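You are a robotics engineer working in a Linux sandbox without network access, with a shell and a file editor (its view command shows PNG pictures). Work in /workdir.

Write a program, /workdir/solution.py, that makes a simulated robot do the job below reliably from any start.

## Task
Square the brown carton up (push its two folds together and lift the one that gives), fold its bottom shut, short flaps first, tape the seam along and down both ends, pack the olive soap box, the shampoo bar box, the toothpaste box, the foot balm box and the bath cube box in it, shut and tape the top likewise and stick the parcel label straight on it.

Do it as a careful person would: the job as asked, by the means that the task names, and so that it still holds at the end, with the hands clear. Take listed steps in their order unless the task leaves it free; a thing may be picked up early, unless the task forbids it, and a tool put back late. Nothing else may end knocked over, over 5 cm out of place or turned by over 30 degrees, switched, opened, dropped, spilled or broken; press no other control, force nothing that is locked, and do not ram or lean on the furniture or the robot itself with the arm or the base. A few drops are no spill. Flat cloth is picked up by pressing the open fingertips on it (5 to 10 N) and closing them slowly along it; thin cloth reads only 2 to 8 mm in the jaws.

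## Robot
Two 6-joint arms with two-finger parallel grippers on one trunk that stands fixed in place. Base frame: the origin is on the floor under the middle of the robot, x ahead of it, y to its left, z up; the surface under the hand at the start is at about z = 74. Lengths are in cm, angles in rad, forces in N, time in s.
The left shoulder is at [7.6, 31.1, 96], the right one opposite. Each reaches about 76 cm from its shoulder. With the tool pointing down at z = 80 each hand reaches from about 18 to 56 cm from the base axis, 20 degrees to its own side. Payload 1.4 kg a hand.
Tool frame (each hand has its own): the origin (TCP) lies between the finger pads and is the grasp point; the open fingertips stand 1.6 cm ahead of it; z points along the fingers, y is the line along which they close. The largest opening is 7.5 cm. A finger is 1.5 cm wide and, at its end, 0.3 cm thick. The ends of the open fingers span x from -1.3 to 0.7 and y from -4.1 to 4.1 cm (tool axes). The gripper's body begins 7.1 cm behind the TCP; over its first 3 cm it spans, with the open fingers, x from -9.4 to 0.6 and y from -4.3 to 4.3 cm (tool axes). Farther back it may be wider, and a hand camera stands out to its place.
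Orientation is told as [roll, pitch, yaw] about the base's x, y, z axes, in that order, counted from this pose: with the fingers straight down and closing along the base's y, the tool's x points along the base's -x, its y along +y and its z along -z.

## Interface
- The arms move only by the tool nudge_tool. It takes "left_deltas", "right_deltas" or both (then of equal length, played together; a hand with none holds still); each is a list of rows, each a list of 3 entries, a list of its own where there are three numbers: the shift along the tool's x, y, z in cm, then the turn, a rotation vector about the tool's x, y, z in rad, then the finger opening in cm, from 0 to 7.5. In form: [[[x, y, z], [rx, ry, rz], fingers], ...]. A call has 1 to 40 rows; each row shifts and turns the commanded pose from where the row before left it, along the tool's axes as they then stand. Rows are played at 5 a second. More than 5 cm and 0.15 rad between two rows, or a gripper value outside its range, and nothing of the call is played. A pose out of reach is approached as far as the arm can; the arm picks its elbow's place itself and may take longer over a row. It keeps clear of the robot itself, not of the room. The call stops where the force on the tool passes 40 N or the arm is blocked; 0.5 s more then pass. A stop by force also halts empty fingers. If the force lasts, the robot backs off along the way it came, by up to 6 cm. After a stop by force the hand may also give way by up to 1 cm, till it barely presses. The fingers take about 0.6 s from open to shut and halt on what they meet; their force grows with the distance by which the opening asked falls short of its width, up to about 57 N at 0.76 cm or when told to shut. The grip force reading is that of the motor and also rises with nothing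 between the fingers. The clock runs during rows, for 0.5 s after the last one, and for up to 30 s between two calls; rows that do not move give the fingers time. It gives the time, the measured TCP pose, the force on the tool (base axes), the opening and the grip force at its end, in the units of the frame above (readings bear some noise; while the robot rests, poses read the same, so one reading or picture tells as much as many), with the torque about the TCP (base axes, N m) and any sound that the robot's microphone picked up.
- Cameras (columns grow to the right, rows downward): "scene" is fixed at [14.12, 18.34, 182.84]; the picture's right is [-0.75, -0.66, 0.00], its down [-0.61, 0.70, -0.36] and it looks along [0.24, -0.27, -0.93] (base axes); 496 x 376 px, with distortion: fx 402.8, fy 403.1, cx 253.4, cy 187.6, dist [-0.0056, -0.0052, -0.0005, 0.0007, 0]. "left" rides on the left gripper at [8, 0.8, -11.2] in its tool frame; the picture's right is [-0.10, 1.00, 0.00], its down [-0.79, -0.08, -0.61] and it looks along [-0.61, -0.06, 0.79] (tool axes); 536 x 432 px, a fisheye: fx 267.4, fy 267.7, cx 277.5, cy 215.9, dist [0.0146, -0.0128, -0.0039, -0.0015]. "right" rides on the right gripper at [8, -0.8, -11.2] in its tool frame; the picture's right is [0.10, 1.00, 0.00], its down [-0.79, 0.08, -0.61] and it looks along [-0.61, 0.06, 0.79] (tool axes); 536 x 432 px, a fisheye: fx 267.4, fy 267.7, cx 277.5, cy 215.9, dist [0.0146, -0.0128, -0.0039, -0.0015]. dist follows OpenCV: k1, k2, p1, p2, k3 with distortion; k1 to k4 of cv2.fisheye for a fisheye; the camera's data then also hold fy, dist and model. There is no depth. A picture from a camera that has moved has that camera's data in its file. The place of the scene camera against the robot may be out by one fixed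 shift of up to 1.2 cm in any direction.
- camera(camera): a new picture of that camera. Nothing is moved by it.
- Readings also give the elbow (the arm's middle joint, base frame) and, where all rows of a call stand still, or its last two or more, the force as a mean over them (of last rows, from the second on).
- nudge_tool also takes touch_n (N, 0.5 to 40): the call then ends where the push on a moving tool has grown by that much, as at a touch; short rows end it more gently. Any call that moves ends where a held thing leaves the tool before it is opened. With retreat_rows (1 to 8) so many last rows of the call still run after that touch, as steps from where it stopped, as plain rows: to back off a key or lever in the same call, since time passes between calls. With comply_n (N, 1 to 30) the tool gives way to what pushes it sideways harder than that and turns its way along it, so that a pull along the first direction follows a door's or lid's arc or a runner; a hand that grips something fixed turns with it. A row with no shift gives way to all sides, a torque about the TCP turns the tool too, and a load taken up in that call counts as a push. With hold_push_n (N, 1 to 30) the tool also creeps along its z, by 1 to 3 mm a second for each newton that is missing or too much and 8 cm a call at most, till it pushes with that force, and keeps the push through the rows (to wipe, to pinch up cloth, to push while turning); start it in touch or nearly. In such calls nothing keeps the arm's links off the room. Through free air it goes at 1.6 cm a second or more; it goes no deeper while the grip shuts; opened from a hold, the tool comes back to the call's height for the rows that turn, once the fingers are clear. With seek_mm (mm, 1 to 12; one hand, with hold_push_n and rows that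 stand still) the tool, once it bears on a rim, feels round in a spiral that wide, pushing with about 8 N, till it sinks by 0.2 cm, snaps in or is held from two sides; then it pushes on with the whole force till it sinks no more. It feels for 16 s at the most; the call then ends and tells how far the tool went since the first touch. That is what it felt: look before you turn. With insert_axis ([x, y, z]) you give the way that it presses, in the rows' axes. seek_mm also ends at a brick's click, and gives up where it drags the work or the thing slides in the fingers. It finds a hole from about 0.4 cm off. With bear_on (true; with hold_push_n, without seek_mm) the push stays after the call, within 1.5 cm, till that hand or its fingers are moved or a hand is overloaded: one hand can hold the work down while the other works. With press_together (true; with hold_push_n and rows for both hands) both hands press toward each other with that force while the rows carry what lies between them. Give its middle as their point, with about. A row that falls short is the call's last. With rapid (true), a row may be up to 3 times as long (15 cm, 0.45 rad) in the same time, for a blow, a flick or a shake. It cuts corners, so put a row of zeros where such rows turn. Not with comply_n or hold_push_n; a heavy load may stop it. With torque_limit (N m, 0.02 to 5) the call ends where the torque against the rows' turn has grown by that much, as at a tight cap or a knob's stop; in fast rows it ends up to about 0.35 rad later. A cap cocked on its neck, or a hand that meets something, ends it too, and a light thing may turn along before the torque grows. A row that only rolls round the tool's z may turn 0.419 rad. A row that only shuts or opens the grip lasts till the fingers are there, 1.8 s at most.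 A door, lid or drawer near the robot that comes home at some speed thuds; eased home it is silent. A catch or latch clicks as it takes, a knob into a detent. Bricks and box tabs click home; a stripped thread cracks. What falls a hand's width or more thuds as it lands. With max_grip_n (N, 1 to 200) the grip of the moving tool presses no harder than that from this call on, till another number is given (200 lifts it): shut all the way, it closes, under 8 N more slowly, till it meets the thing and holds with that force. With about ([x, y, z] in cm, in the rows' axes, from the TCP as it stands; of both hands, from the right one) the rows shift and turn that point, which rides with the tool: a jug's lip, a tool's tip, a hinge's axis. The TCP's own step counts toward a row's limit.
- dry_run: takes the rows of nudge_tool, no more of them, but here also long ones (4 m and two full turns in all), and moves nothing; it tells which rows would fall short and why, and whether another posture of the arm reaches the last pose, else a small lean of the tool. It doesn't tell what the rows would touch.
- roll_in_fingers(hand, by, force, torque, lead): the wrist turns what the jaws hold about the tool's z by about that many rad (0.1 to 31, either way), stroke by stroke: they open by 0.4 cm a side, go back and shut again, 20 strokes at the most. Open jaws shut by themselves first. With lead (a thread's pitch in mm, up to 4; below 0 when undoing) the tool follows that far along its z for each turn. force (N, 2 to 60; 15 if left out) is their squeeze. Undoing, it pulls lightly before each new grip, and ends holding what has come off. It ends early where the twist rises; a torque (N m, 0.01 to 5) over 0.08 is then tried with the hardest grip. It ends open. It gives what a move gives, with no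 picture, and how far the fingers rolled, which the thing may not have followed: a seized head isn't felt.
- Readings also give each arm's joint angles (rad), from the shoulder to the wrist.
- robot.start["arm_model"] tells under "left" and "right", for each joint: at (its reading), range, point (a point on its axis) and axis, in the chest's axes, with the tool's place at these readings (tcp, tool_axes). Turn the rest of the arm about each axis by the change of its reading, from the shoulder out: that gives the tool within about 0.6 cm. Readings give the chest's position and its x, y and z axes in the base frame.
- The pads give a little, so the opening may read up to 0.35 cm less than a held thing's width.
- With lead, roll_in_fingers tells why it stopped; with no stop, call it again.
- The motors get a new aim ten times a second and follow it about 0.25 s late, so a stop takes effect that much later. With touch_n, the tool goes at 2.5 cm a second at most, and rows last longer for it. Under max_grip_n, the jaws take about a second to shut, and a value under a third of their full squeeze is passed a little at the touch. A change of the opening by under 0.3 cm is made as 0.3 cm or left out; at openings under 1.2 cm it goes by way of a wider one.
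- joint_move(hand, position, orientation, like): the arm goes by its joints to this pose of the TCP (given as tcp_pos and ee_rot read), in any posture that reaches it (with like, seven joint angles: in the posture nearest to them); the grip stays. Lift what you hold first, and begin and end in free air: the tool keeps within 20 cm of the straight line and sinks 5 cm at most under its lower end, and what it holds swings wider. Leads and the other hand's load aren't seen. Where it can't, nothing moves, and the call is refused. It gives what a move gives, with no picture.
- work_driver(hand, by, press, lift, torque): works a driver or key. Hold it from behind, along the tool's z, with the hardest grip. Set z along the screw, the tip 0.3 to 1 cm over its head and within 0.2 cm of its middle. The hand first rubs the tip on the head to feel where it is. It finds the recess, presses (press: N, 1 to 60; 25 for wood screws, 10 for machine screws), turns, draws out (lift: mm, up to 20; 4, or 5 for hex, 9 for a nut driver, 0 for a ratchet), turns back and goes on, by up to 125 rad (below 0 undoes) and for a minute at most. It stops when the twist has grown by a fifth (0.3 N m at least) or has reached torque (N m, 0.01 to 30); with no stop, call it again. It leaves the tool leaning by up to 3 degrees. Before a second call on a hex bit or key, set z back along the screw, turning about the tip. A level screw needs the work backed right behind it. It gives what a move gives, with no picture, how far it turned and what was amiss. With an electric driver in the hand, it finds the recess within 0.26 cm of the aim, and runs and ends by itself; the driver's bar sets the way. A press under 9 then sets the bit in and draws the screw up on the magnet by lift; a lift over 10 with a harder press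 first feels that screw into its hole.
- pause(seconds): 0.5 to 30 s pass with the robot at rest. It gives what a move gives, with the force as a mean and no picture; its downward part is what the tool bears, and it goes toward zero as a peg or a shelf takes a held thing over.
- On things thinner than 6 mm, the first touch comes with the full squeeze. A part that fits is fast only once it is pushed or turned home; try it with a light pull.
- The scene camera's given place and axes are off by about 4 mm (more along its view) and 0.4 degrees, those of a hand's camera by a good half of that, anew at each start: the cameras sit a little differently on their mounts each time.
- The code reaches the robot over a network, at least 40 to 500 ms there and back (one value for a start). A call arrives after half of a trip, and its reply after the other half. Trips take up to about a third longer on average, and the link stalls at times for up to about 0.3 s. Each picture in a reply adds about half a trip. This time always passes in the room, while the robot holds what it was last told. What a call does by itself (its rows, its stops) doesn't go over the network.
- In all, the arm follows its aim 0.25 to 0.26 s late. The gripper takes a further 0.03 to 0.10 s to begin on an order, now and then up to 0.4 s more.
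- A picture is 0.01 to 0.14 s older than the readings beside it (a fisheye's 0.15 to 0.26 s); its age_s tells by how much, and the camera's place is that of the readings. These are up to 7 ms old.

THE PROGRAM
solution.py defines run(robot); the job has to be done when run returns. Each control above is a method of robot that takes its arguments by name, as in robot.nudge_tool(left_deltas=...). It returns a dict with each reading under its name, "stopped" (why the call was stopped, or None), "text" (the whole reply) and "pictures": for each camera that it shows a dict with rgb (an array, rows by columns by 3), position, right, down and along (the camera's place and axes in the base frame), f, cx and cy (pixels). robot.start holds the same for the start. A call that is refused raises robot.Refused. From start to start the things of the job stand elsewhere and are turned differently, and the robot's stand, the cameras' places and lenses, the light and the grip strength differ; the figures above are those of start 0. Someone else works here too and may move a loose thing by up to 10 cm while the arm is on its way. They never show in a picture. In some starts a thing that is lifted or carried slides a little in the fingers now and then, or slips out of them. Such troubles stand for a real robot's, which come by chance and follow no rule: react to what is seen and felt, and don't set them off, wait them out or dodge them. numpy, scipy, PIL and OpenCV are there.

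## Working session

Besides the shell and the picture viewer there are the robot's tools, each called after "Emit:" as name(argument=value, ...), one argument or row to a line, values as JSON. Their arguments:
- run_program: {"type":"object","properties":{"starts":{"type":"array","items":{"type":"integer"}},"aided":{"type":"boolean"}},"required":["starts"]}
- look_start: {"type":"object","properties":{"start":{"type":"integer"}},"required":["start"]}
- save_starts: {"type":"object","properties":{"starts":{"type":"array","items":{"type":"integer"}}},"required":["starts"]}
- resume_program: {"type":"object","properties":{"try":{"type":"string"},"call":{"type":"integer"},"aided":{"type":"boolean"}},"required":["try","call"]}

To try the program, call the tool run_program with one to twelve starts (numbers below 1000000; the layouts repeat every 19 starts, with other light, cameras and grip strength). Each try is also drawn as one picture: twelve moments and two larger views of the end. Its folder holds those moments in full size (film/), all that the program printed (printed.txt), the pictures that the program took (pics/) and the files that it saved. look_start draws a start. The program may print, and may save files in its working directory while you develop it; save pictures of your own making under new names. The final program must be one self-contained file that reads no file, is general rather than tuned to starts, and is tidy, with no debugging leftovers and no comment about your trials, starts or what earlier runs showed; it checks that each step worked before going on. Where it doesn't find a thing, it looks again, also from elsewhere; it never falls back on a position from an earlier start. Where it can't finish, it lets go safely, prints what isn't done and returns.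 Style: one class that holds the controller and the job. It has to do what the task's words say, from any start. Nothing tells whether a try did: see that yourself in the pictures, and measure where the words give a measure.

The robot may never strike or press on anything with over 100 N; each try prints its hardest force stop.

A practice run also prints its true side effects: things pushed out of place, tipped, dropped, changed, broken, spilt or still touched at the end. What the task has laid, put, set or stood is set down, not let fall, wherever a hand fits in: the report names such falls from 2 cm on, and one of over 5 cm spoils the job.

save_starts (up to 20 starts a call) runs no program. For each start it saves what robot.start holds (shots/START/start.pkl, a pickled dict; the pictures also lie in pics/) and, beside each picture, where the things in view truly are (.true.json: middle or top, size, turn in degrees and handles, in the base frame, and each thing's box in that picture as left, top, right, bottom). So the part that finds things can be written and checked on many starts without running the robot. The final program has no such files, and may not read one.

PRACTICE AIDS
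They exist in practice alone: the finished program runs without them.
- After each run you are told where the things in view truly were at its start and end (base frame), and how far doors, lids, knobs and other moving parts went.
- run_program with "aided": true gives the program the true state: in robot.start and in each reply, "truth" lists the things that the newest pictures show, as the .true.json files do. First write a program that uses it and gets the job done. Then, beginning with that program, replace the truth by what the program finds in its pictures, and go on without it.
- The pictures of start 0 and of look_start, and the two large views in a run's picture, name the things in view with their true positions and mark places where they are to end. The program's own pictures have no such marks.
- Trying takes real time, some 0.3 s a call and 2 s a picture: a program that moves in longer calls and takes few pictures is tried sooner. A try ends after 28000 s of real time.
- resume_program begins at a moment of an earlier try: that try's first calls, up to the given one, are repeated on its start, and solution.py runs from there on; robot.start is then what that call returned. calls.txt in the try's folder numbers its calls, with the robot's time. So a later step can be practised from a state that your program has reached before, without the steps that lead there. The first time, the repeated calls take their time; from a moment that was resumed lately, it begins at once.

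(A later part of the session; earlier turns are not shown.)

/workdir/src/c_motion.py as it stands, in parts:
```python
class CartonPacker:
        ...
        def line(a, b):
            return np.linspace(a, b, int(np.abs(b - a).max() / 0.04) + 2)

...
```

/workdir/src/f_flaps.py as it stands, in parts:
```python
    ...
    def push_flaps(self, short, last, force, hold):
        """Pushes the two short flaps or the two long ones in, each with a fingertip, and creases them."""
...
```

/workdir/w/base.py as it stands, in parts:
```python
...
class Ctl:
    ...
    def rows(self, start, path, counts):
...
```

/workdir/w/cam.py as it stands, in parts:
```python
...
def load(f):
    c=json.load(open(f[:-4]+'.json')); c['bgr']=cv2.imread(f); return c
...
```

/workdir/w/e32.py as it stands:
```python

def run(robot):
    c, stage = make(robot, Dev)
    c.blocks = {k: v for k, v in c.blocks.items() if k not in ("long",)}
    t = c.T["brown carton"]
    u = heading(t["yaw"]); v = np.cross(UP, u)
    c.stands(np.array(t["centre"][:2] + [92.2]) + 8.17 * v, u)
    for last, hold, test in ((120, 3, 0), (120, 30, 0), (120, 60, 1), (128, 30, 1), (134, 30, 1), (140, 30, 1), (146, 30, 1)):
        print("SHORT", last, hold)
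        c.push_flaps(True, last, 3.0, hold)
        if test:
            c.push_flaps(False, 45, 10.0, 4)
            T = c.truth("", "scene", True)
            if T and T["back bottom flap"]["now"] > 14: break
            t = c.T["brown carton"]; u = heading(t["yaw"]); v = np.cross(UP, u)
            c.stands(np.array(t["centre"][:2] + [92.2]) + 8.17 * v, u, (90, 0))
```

Emit:
resume_program(
  try="046_start17",
  call=50,
  aided=true,
)

```text
start 17: the program ran to its end; ended at 409 s after 56 calls; force stops 0; side effects: none; picture: runs/055_start17/film.png
truly, at the start (base frame, cm): brown carton middle [44.0, -7.0, 74.2], turned -90.0 degrees; olive soap box middle [37.2, 25.6, 75.5], turned -82.0 degrees; brown carton inside top [39.5, -7.0, 82.3], turned -90.0 degrees; shampoo bar box middle [47.0, 14.9, 75.5], turned 52.0 degrees; toothpaste box middle [51.0, 26.6, 75.5], turned 82.0 degrees; foot balm box middle [61.7, 2.4, 75.8], turned -160.0 degrees; bath cube box middle [64.6, 19.1, 75.6], turned -110.0 degrees; parcel label middle [66.0, -35.0, 81.5], turned -90.0 degrees; brown carton front bottom flap middle [34.9, -7.0, 74.2], turned to 0.0 degrees (shut 90.0, open 0.0); brown carton left bottom flap middle [35.3, -3.5, 74.8], turned to 0.0 degrees (shut 90.0, open 0.0); brown carton back bottom flap middle [34.9, -23.0, 75.1], turned to 0.0 degrees (shut 90.0, open 0.0); brown carton left wall middle [44.0, -3.5, 74.8], turned to 2.0 degrees (shut 90.0, open 0.0); brown carton back wall middle [44.0, -23.0, 75.1], turned to 178.0 degrees (shut 90.0, open 0.0); brown carton front top flap middle [53.1, -7.0, 74.2], turned to 0.0 degrees (shut 90.0, open 0.0); brown carton left top flap middle [52.7, -3.5, 74.8], turned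 to 0.0 degrees (shut 90.0, open 0.0); brown carton back top flap middle [53.1, -23.0, 75.1], turned to 0.0 degrees (shut 90.0, open 0.0)
truly, at the end (base frame, cm): brown carton middle [33.0, -12.9, 87.1], turned -57.0 degrees; olive soap box middle [37.2, 25.6, 75.5], turned -82.0 degrees; brown carton inside top [39.8, -8.5, 91.6], turned -57.0 degrees; shampoo bar box middle [47.0, 14.9, 75.5], turned 52.0 degrees; toothpaste box middle [51.0, 26.6, 75.5], turned 82.0 degrees; foot balm box middle [61.7, 2.4, 75.8], turned -160.0 degrees; bath cube box middle [64.6, 19.1, 75.6], turned -110.0 degrees; parcel label middle [66.0, -35.0, 81.5], turned -90.0 degrees; brown carton front bottom flap middle [33.3, -12.7, 96.3], turned to 5.8 degrees (shut 90.0, open 0.0); brown carton back bottom flap middle [45.5, -4.5, 96.1], turned to 18.3 degrees (shut 90.0, open 0.0); brown carton back wall middle [46.6, -3.8, 87.1], turned to 89.3 degrees (shut 90.0, open 0.0); brown carton left bottom flap middle [35.7, -1.9, 92.0], turned to 87.7 degrees (shut 90.0, open 0.0); brown carton right bottom flap middle [43.9, -14.9, 92.6], turned to 79.3 degrees (shut 90.0, open 0.0); brown carton left wall middle [33.4, 1.4, 87.1], turned to 90.7 degrees (shut 90.0, open 0.0); brown carton front top flap middle [32.9, -12.9, 78.0], turned to -0.7 degrees (shut 90.0, open 0.0); brown carton back top flap middle [46.5, -3.9, 78.0], turned to 1.1 degrees (shut 90.0, open 0.0)
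truly, parts that move: brown carton front bottom flap turns from 90 (shut) to 0 (open) degrees: 0 at the start, 0 to 12.1 on the way, 5.8 at the end; brown carton left bottom flap turns from 90 (shut) to 0 (open) degrees: 0 at the start, -1.4 to 144.4 on the way, 87.7 at the end; brown carton back bottom flap turns from 90 (shut) to 0 (open) degrees: 0 at the start, 0 to 39.7 on the way, 18.3 at the end; brown carton left wall turns from 90 (shut) to 0 (open) degrees: 2 at the start, 2 to 91.5 on the way, 90.7 at the end; brown carton back wall turns from 90 (shut) to 0 (open) degrees: 178 at the start, 88.5 to 178 on the way, 89.3 at the end; brown carton front top flap turns from 90 (shut) to 0 (open) degrees: 0 at the start, -2.5 to 0.3 on the way, -0.7 at the end; brown carton left top flap turns from 90 (shut) to 0 (open) degrees: 0 at the start, 0 to 0 on the way, -0 at the end; brown carton back top flap turns from 90 (shut) to 0 (open) degrees: 0 at the start, 0 to 1.6 on the way, 1.1 at the end
, -60.0, 90) 
  T71 free wall=88 bbf=2 fbf=2 lbf=70 rbf=71 ([34.9, -12.3, 87.1], -58.0, 90) 
SHORT 128 30
  T74 pushed wall=87 bbf=1 fbf=2 lbf=127 rbf=116 ([34.9, -12.2, 87.1], -58.0, 90) 
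[74]  l at=(38.5 -2.5 88.6) e=(-0.0 0.1 0.1) f=(-1.0 1.7 -2.8) g=0.0 
[74]  r at=(45.1 -13.5 89.5) e=(-0.0 -0.2 1.0) f=(2.9 1.3 -6.8) g=0.0 
  T75 held wall=87 bbf=1 fbf=2 lbf=128 rbf=116 ([34.9, -12.2, 87.1], -58.0, 90) 
  T77 free wall=88 bbf=1 fbf=1 lbf=78 rbf=78 ([35.0, -12.1, 87.1], -58.0, 90) 
  T79 pushed wall=90 bbf=12 fbf=11 ftf=-2 lbf=77 rbf=77 ([34.9, -12.3, 87.1], -59.0, 90) 
[79]  l at=(48.3 -3.7 96.4) e=(2.6 1.8 -0.0) f=(-8.3 -8.5 -8.2) g=0.0 
[79]  r at=(35.2 -11.9 94.9) e=(-2.8 -1.5 -1.5) f=(9.8 7.1 -9.6) g=0.0 
  T80 held wall=90 bbf=12 fbf=11 ftf=-2 lbf=78 rbf=77 ([34.9, -12.3, 87.1], -59.0, 90) 
  T82 free wall=88 bbf=2 fbf=2 lbf=77 rbf=72 ([33.9, -12.5, 87.1], -57.0, 90) 
SHORT 134 30
  T85 pushed wall=88 bbf=2 fbf=4 lbf=131 rbf=118 ([33.9, -12.4, 87.1], -57.0, 90) 
[85]  l at=(35.1 -3.0 87.9) e=(-0.4 0.6 -0.0) f=(-0.9 0.7 -3.1) g=0.0 
[85]  r at=(44.8 -13.5 89.8) e=(0.4 0.1 1.8) f=(3.5 1.4 -9.3) g=0.0 
  T86 held wall=88 bbf=1 fbf=4 lbf=132 rbf=118 ([33.9, -12.4, 87.1], -57.0, 90) 
  T88 free wall=88 bbf=1 fbf=1 lbf=80 rbf=78 ([34.0, -12.4, 87.1], -57.0, 90) 
  T90 pushed wall=90 bbf=14 fbf=12 ftf=-2 lbf=80 rbf=78 ([33.8, -12.6, 87.1], -58.0, 90) 
[90]  l at=(47.0 -3.9 96.4) e=(2.4 1.6 -0.0) f=(-8.8 -8.5 -8.6) g=0.0 
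[90]  r at=(34.1 -12.1 95.0) e=(-2.8 -1.5 -1.5) f=(9.9 7.6 -9.9) g=0.0 
  T91 held wall=90 bbf=14 fbf=12 ftf=-2 lbf=80 rbf=79 ([33.8, -12.6, 87.1], -58.0, 90) 
  T93 free wall=88 bbf=1 fbf=1 ftf=-1 lbf=79 rbf=73 ([32.8, -12.9, 87.1], -55.0, 90) 
SHORT 140 30
  T96 pushed wall=87 bbf=1 fbf=7 lbf=144 rbf=120 ([33.0, -12.8, 87.3], -55.0, 90) 
[96]  l at=(35.3 -2.1 87.4) e=(-0.1 0.3 -0.1) f=(-1.3 1.9 -1.8) g=0.0 
[96]  r at=(44.4 -13.6 89.6) e=(0.8 0.4 2.2) f=(3.7 1.3 -9.8) g=0.0 
  T97 held wall=88 bbf=1 fbf=7 lbf=144 rbf=120 ([33.0, -12.8, 87.2], -55.0, 90) 
  T99 free wall=88 bbf=1 fbf=1 lbf=88 rbf=80 ([33.0, -12.6, 87.1], -55.0, 90) 
  T102 pushed wall=91 bbf=30 fbf=9 ftf=-2 lbf=88 rbf=82 ([33.1, -13.0, 87.1], -57.0, 90) 
[102]  l at=(44.2 -4.5 96.6) e=(1.0 1.1 0.1) f=(-6.4 -8.8 -8.7) g=0.0 
[102]  r at=(33.1 -12.4 94.7) e=(-2.6 -1.6 -1.7) f=(8.8 7.1 -8.4) g=0.0 
  T103 held wall=92 bbf=40 fbf=10 ftf=-2 lbf=88 rbf=84 ([33.1, -12.9, 87.1], -57.0, 90) 
  T105 free wall=91 bbf=18 fbf=6 ftf=-1 lbf=88 rbf=79 ([33.0, -12.9, 87.1], -57.0, 90)
```

```bash
cd /workdir
python3 - <<'EOF'
import json,glob
for n in range(19):
    T={}
    for f in glob.glob(f'/workdir/shots/{n}/pics/*.true.json'):
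        d=json.load(open(f))
        for t in (d if isinstance(d,list) else d.get('things',d.get('truth'))): T[t['name']]=t
    s=f"{n:2d} "
    for k,ab in (("brown carton","C"),("blue tape gun","G"),("parcel label","L"),("olive soap box","ol"),("shampoo bar box","sh"),("toothpaste box","tp"),("foot balm box","fb"),("bath cube box","bc")):
        t=T.get(k); s+= f"{ab}({t['centre'][0]:.0f},{t['centre'][1]:.0f},{t['yaw']:.0f}) " if t else f"{ab}- "
    print(s)
EOF
cat w/cam.py; cat w/t4.py | head -40
```

```text
 0 C(43,-16,-109) G(50,-56,-4) L(64,-34,-98) ol(33,25,24) sh(61,9,154) tp(62,20,-130) fb(49,18,49) bc(47,30,-52) 
 1 C(28,-8,-92) G- L(59,-37,-84) ol(53,17,-159) sh(22,17,-127) tp(43,14,101) fb(53,-6,-11) bc(50,34,-122) 
 2 C(44,3,-90) G- L(66,-25,-90) ol(35,27,-101) sh(44,42,-156) tp(50,30,-177) fb(48,19,-34) bc(61,40,54) 
 3 C(29,-6,-66) G(36,-48,22) L(60,-31,-114) ol(28,24,-98) sh(33,46,-104) tp(54,0,0) fb(50,40,21) bc(48,17,-114) 
 4 C(35,-8,-82) G- L(62,-35,-91) ol(30,10,96) sh(35,21,-177) tp(57,5,-29) fb(36,31,107) bc(64,18,-143) 
 5 C(44,-12,-90) G(48,-47,16) L(72,-41,-62) ol(45,6,-65) sh(38,28,-122) tp(54,16,179) fb(66,9,12) bc(60,26,12) 
 6 C(47,-10,-113) G- L(72,-36,-106) ol(32,19,82) sh(45,21,-57) tp(61,16,8) fb(68,-8,33) bc(45,34,52) 
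 7 C(34,-2,-90) G- L(56,-30,-90) ol(21,15,146) sh(35,38,32) tp(47,18,171) fb(53,5,54) bc(50,37,-21) 
 8 C(29,-10,-76) G- L(65,-36,-63) ol(48,12,81) sh(36,12,173) tp(26,25,5) fb(53,-16,30) bc(49,26,54) 
 9 C(44,-4,-92) G- L(69,-32,-66) ol(65,29,84) sh(45,16,61) tp(48,36,-96) fb(54,23,-109) bc(32,36,62) 
10 C(49,-12,-90) G- L(71,-40,-90) ol(67,-5,80) sh(41,15,-173) tp(39,27,-172) fb(71,13,151) bc(60,21,161) 
11 C- G(43,-39,17) L(66,-27,-95) ol(27,38,-171) sh(38,25,52) tp(54,19,-9) fb(49,44,39) bc(57,32,100) 
12 C(33,-1,-58) G- L(59,-33,-87) ol(28,22,109) sh(32,41,-169) tp(38,27,115) fb(59,0,45) bc(54,15,93) 
13 C(44,-6,-82) G- L(68,-33,-111) ol(49,33,-101) sh(38,36,-175) tp(44,16,161) fb(67,-17,125) bc(66,2,-72) 
14 C(29,-8,-62) G- L(63,-35,-93) ol(52,2,100) sh(24,9,96) tp(31,21,179) fb(56,-17,84) bc(48,13,-47) 
15 C(25,-18,-129) G- L(28,-47,-149) ol(63,-17,-175) sh(39,9,115) tp(50,3,-65) fb(69,-4,-19) bc(43,-8,92) 
16 C- G- L(74,-28,-102) ol(67,32,117) sh(42,42,-154) tp(71,17,75) fb(37,22,-80) bc(47,28,-98) 
17 C(44,-7,-90) G- L(66,-35,-90) ol(37,26,-82) sh(47,15,52) tp(51,27,82) fb(62,2,-160) bc(65,19,-110) 
18 C(29,-17,-90) G- L(51,-45,-90) ol(20,8,22) sh(49,11,-55) tp(22,17,14) fb(52,-9,-37) bc(38,0,54) 
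import numpy as np, json, cv2
from scipy.spatial.transform import Rotation as Rot
def camR(c): 
    M=np.array([c['right'],c['down'],c['along']],float); u,_,v=np.linalg.svd(M); return u@v
def proj(c,P,R=None,pos=None):
    R=camR(c) if R is None else R; pos=np.array(c['position']) if pos is None else pos
    X=(np.atleast_2d(P)-pos)@R.T; d=np.array(c['dist'])
    if c['model']=='fisheye':
        r=np.hypot(X[:,0],X[:,1])+1e-12; t=np.arctan2(r,X[:,2])
        td=t*(1+d[0]*t**2+d[1]*t**4+d[2]*t**6+d[3]*t**8)
        x,y=X[:,0]/r*td,X[:,1]/r*td
    else:
        a,b=X[:,0]/X[:,2],X[:,1]/X[:,2]; r2=a*a+b*b; k=1+d[0]*r2+d[1]*r2*r2+d[4]*r2**3
        x=a*k+2*d[2]*a*b+d[3]*(r2+2*a*a); y=b*k+d[2]*(r2+2*b*b)+2*d[3]*a*b
    return np.column_stack([c['f']*x+c['cx'],c['fy']*y+c['cy']])
def rays(c,uv,R=None):
    R=camR(c) if R is None else R
    uv=np.atleast_2d(uv).astype(float); x=(uv[:,0]-c['cx'])/c['f']; y=(uv[:,1]-c['cy'])/c['fy']; d=np.array(c['dist'])
    if c['model']=='fisheye':
        td=np.hypot(x,y)+1e-12; t=td.copy()
        for _ in range(12): t=td/(1+d[0]*t**2+d[1]*t**4+d[2]*t**6+d[3]*t**8)
        X=np.column_stack([x/td*np.sin(t),y/td*np.sin(t),np.cos(t)])
    else:
        a,b=x.copy(),y.copy()
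        for _ in range(8):
            r2=a*a+b*b; k=1+d[0]*r2+d[1]*r2*r2+d[4]*r2**3
            a,b=(x-2*d[2]*a*b-d[3]*(r2+2*a*a))/k,(y-d[2]*(r2+2*b*b)-2*d[3]*a*b)/k
        X=np.column_stack([a,b,np.ones_like(a)]); X/=np.linalg.norm(X,axis=1)[:,None]
    return X@R
def onplane(c,uv,z,R=None,pos=None):
    r=rays(c,uv,R); p=np.array(c['position']) if pos is None else pos
    return p+r*((z-p[2])/r[:,2])[:,None]
def load(f):
    c=json.load(open(f[:-4]+'.json')); c['bgr']=cv2.imread(f); return c
def ortho(c,o,ex,ey,xr,yr,res=20,R=None,pos=None,grid=0,gamma=1):
    xs=np.arange(xr[0],xr[1],1/res); ys=np.arange(yr[0],yr[1],1/res)
    X,Y=np.meshgrid(xs,ys); P=np.array(o)+X.reshape(-1,1)*np.array(ex)+Y.reshape(-1,1)*np.array(ey)
    uv=proj(c,P,R,pos).reshape(X.shape+(2,)).astype(np.float32)
    im=cv2.remap(c['bgr'],uv[...,0],uv[...,1],cv2.INTER_CUBIC)
    im=(255*(im/255.)**gamma).astype(np.uint8)
    if grid:
        ov=im.copy()
        for x in np.arange(np.ceil(xr[0]/grid)*grid,xr[1],grid):
            u=int((x-xr[0])*res); cv2.line(ov,(u,0),(u,im.shape[0]),(255,255,0),1)
        for y in np.arange(np.ceil(yr[0]/grid)*grid,yr[1],grid):
            v=int((y-yr[0])*res); cv2.line(ov,(0,v),(im.shape[1],v),(255,255,0),1)
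        im=cv2.addWeighted(ov,0.3,im,0.7,0)
        for x in np.arange(np.ceil(xr[0]/grid)*grid,xr[1],grid): cv2.putText(im,f'{x:g}',(int((x-xr[0])*res)+1,10),0,0.35,(0,0,255),1)
        for y in np.arange(np.ceil(yr[0]/grid)*grid,yr[1],grid): cv2.putText(im,f'{y:g}',(0,int((y-yr[0])*res)-1),0,0.35,(0,0,255),1)
    return im
import sys; sys.path.insert(0,'/workdir/w')
import numpy as np, cv2, json
from cam import *
tiles=[]
for s in range(19):
    c=load(f'/workdir/shots/{s}/pics/000_scene.png')
    k=3.0
    xs=np.arange(90,-5,-1/k); ys=np.arange(50,-75,-1/k)
    X,Y=np.meshgrid(xs,ys,indexing='ij')
    P=np.stack([X,Y,0*X+74],-1).reshape(-1,3)
    uv=proj(c,P).reshape(X.shape+(2,)).astype(np.float32)
    im=cv2.remap(c['bgr'][...,::-1].copy(),uv[...,0],uv[...,1],cv2.INTER_LINEAR)
    im=(255*(im/255.)**0.7).astype(np.uint8).copy()
    f=lambda x,y:(int((50-y)*k),int((90-x)*k))
    cv2.rectangle(im,f(42-8.4,-2-12),f(42+8.4,-2+12),(255,0,0),1)
    cv2.rectangle(im,f(0,40),f(15,-40),(0,0,255),1)
    cv2.putText(im,str(s),(5,20),0,0.7,(255,255,0),2)
    tiles.append(im)
tiles.append(0*im)
cv2.imwrite('/workdir/w/m.png',np.vstack([np.hstack(tiles[i:i+5]) for i in range(0,20,5)])[...,::-1])
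```

```bash
cd /workdir && python3 - <<'EOF'
s=open('w/t4.py').read()
s=s.replace("cv2.rectangle(im,f(42-8.4,-2-12),f(42+8.4,-2+12),(255,0,0),1)","""a=np.radians(-32); u=np.array([np.cos(a),np.sin(a)]); n=np.array([-u[1],u[0]]); o=np.array([41,-6])
    cv2.polylines(im,[np.array([f(*(o+i*11.85*u+j*8.35*n)) for i,j in ((1,1),(1,-1),(-1,-1),(-1,1))])],True,(255,0,0),1)
    cv2.polylines(im,[np.array([f(*(o+i*11.85*u+j*n)) for i,j in ((1,8.35),(1,27),(-1,27),(-1,8.35))])],True,(0,255,0),1)
    cv2.line(im,f(*(o+12*u)),f(*(o+25*u)),(255,255,0),2)""")
open('w/t5.py','w').write(s)
EOF
python3 w/t5.py
```

```text
(no output)
```

View /workdir/w/m.png

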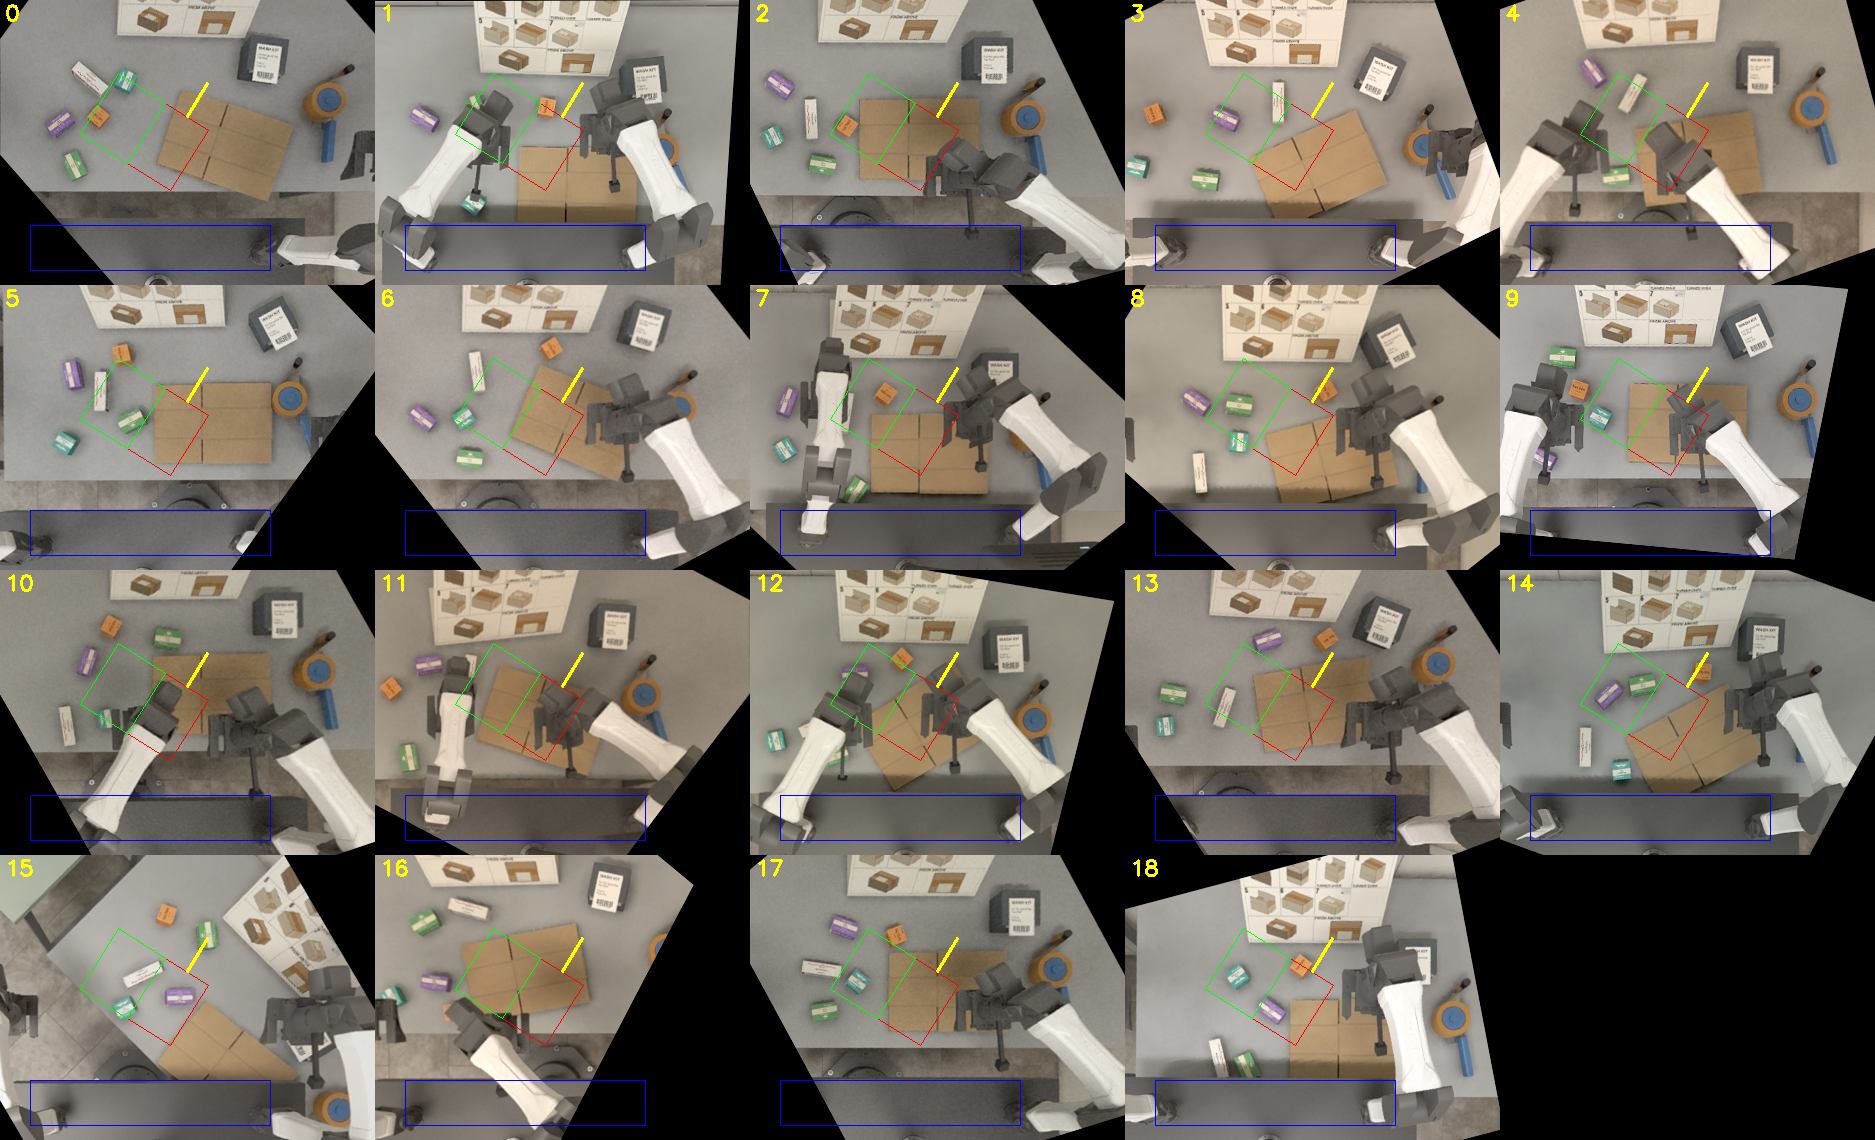

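```bash
cd /workdir && python3 - <<'EOF'
import json
d=json.load(open('shots/17/pics/000_scene.true.json'))
d=d if isinstance(d,list) else d.get('things',d.get('truth'))
for t in d: print({k:v for k,v in t.items() if k not in('box',)})
EOF
cp -r src w/src_old
```

```text
{'name': 'brown carton', 'centre': [44.0, -7.0, 74.2], 'size': [23.0, 10.1, 0.4], 'yaw': -90.0, 'tilt': 0, 'foot_top_z': [74.0, 74.3]}
{'name': 'olive soap box', 'centre': [37.2, 25.6, 75.5], 'size': [8.2, 5.4, 3.0], 'yaw': -82.0, 'tilt': 0, 'foot_top_z': [74.0, 77.0]}
{'name': 'brown carton inside', 'top': [39.5, -7.0, 82.3], 'size': [21.8, 14.8], 'yaw': -90.0}
{'name': 'shampoo bar box', 'centre': [47.0, 14.9, 75.5], 'size': [5.8, 5.6, 3.0], 'yaw': 52.0, 'tilt': 0, 'foot_top_z': [74.0, 77.0]}
{'name': 'toothpaste box', 'centre': [51.0, 26.6, 75.5], 'size': [12.5, 3.6, 3.0], 'yaw': 82.0, 'tilt': 0, 'foot_top_z': [74.0, 77.0]}
{'name': 'foot balm box', 'centre': [61.7, 2.4, 75.8], 'size': [5.2, 5.0, 3.6], 'yaw': -160.0, 'tilt': 0, 'foot_top_z': [74.0, 77.6]}
{'name': 'bath cube box', 'centre': [64.6, 19.1, 75.6], 'size': [8.5, 4.6, 3.2], 'yaw': -110.0, 'tilt': 0, 'foot_top_z': [74.0, 77.2]}
{'name': 'parcel label', 'centre': [66.0, -35.0, 81.5], 'size': [7.6, 11.4, 0.0], 'yaw': -90.0, 'tilt': 0, 'foot_top_z': [81.4, 81.6]}
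{'name': 'brown carton front bottom flap', 'centre': [34.9, -7.0, 74.2], 'handles': [[31.6, -3.3, 74.2]], 'moves': 'turns', 'axis': [0.0, 1.0, 0.0], 'pivot': [38.9, -7.0, 74.2], 'now': 0.0, 'shut_open': [90.0, 0.0]}
{'name': 'brown carton left bottom flap', 'centre': [35.3, -3.5, 74.8], 'handles': [[32.0, -6.1, 74.9]], 'moves': 'turns', 'axis': [0.0, -1.0, 0.03], 'pivot': [39.3, -3.5, 74.8], 'now': 0.0, 'shut_open': [90.0, 0.0]}
{'name': 'brown carton back bottom flap', 'centre': [34.9, -23.0, 75.1], 'handles': [[31.6, -26.7, 75.1]], 'moves': 'turns', 'axis': [0.0, -1.0, 0.0], 'pivot': [38.9, -23.0, 75.1], 'now': 0.0, 'shut_open': [90.0, 0.0]}
{'name': 'brown carton left wall', 'centre': [44.0, -3.5, 74.8], 'moves': 'turns', 'axis': [-1.0, 0.0, 0.0], 'pivot': [44.0, -11.5, 74.9], 'now': 2.0, 'shut_open': [90.0, 0.0]}
{'name': 'brown carton back wall', 'centre': [44.0, -23.0, 75.1], 'moves': 'turns', 'axis': [-1.0, 0.0, 0.0], 'pivot': [44.0, -34.5, 74.9], 'now': 178.0, 'shut_open': [90.0, 0.0]}
{'name': 'brown carton front top flap', 'centre': [53.1, -7.0, 74.2], 'handles': [[56.4, -7.0, 74.2]], 'moves': 'turns', 'axis': [0.0, -1.0, 0.0], 'pivot': [49.1, -7.0, 74.2], 'now': 0.0, 'shut_open': [90.0, 0.0]}
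{'name': 'brown carton left top flap', 'centre': [52.7, -3.5, 74.8], 'handles': [[56.0, -3.5, 74.8]], 'moves': 'turns', 'axis': [0.0, 1.0, -0.03], 'pivot': [48.7, -3.5, 74.8], 'now': 0.0, 'shut_open': [90.0, 0.0]}
{'name': 'brown carton back top flap', 'centre': [53.1, -23.0, 75.1], 'handles': [[56.4, -23.0, 75.1]], 'moves': 'turns', 'axis': [0.0, 1.0, 0.0], 'pivot': [49.1, -23.0, 75.1], 'now': 0.0, 'shut_open': [90.0, 0.0]}
```

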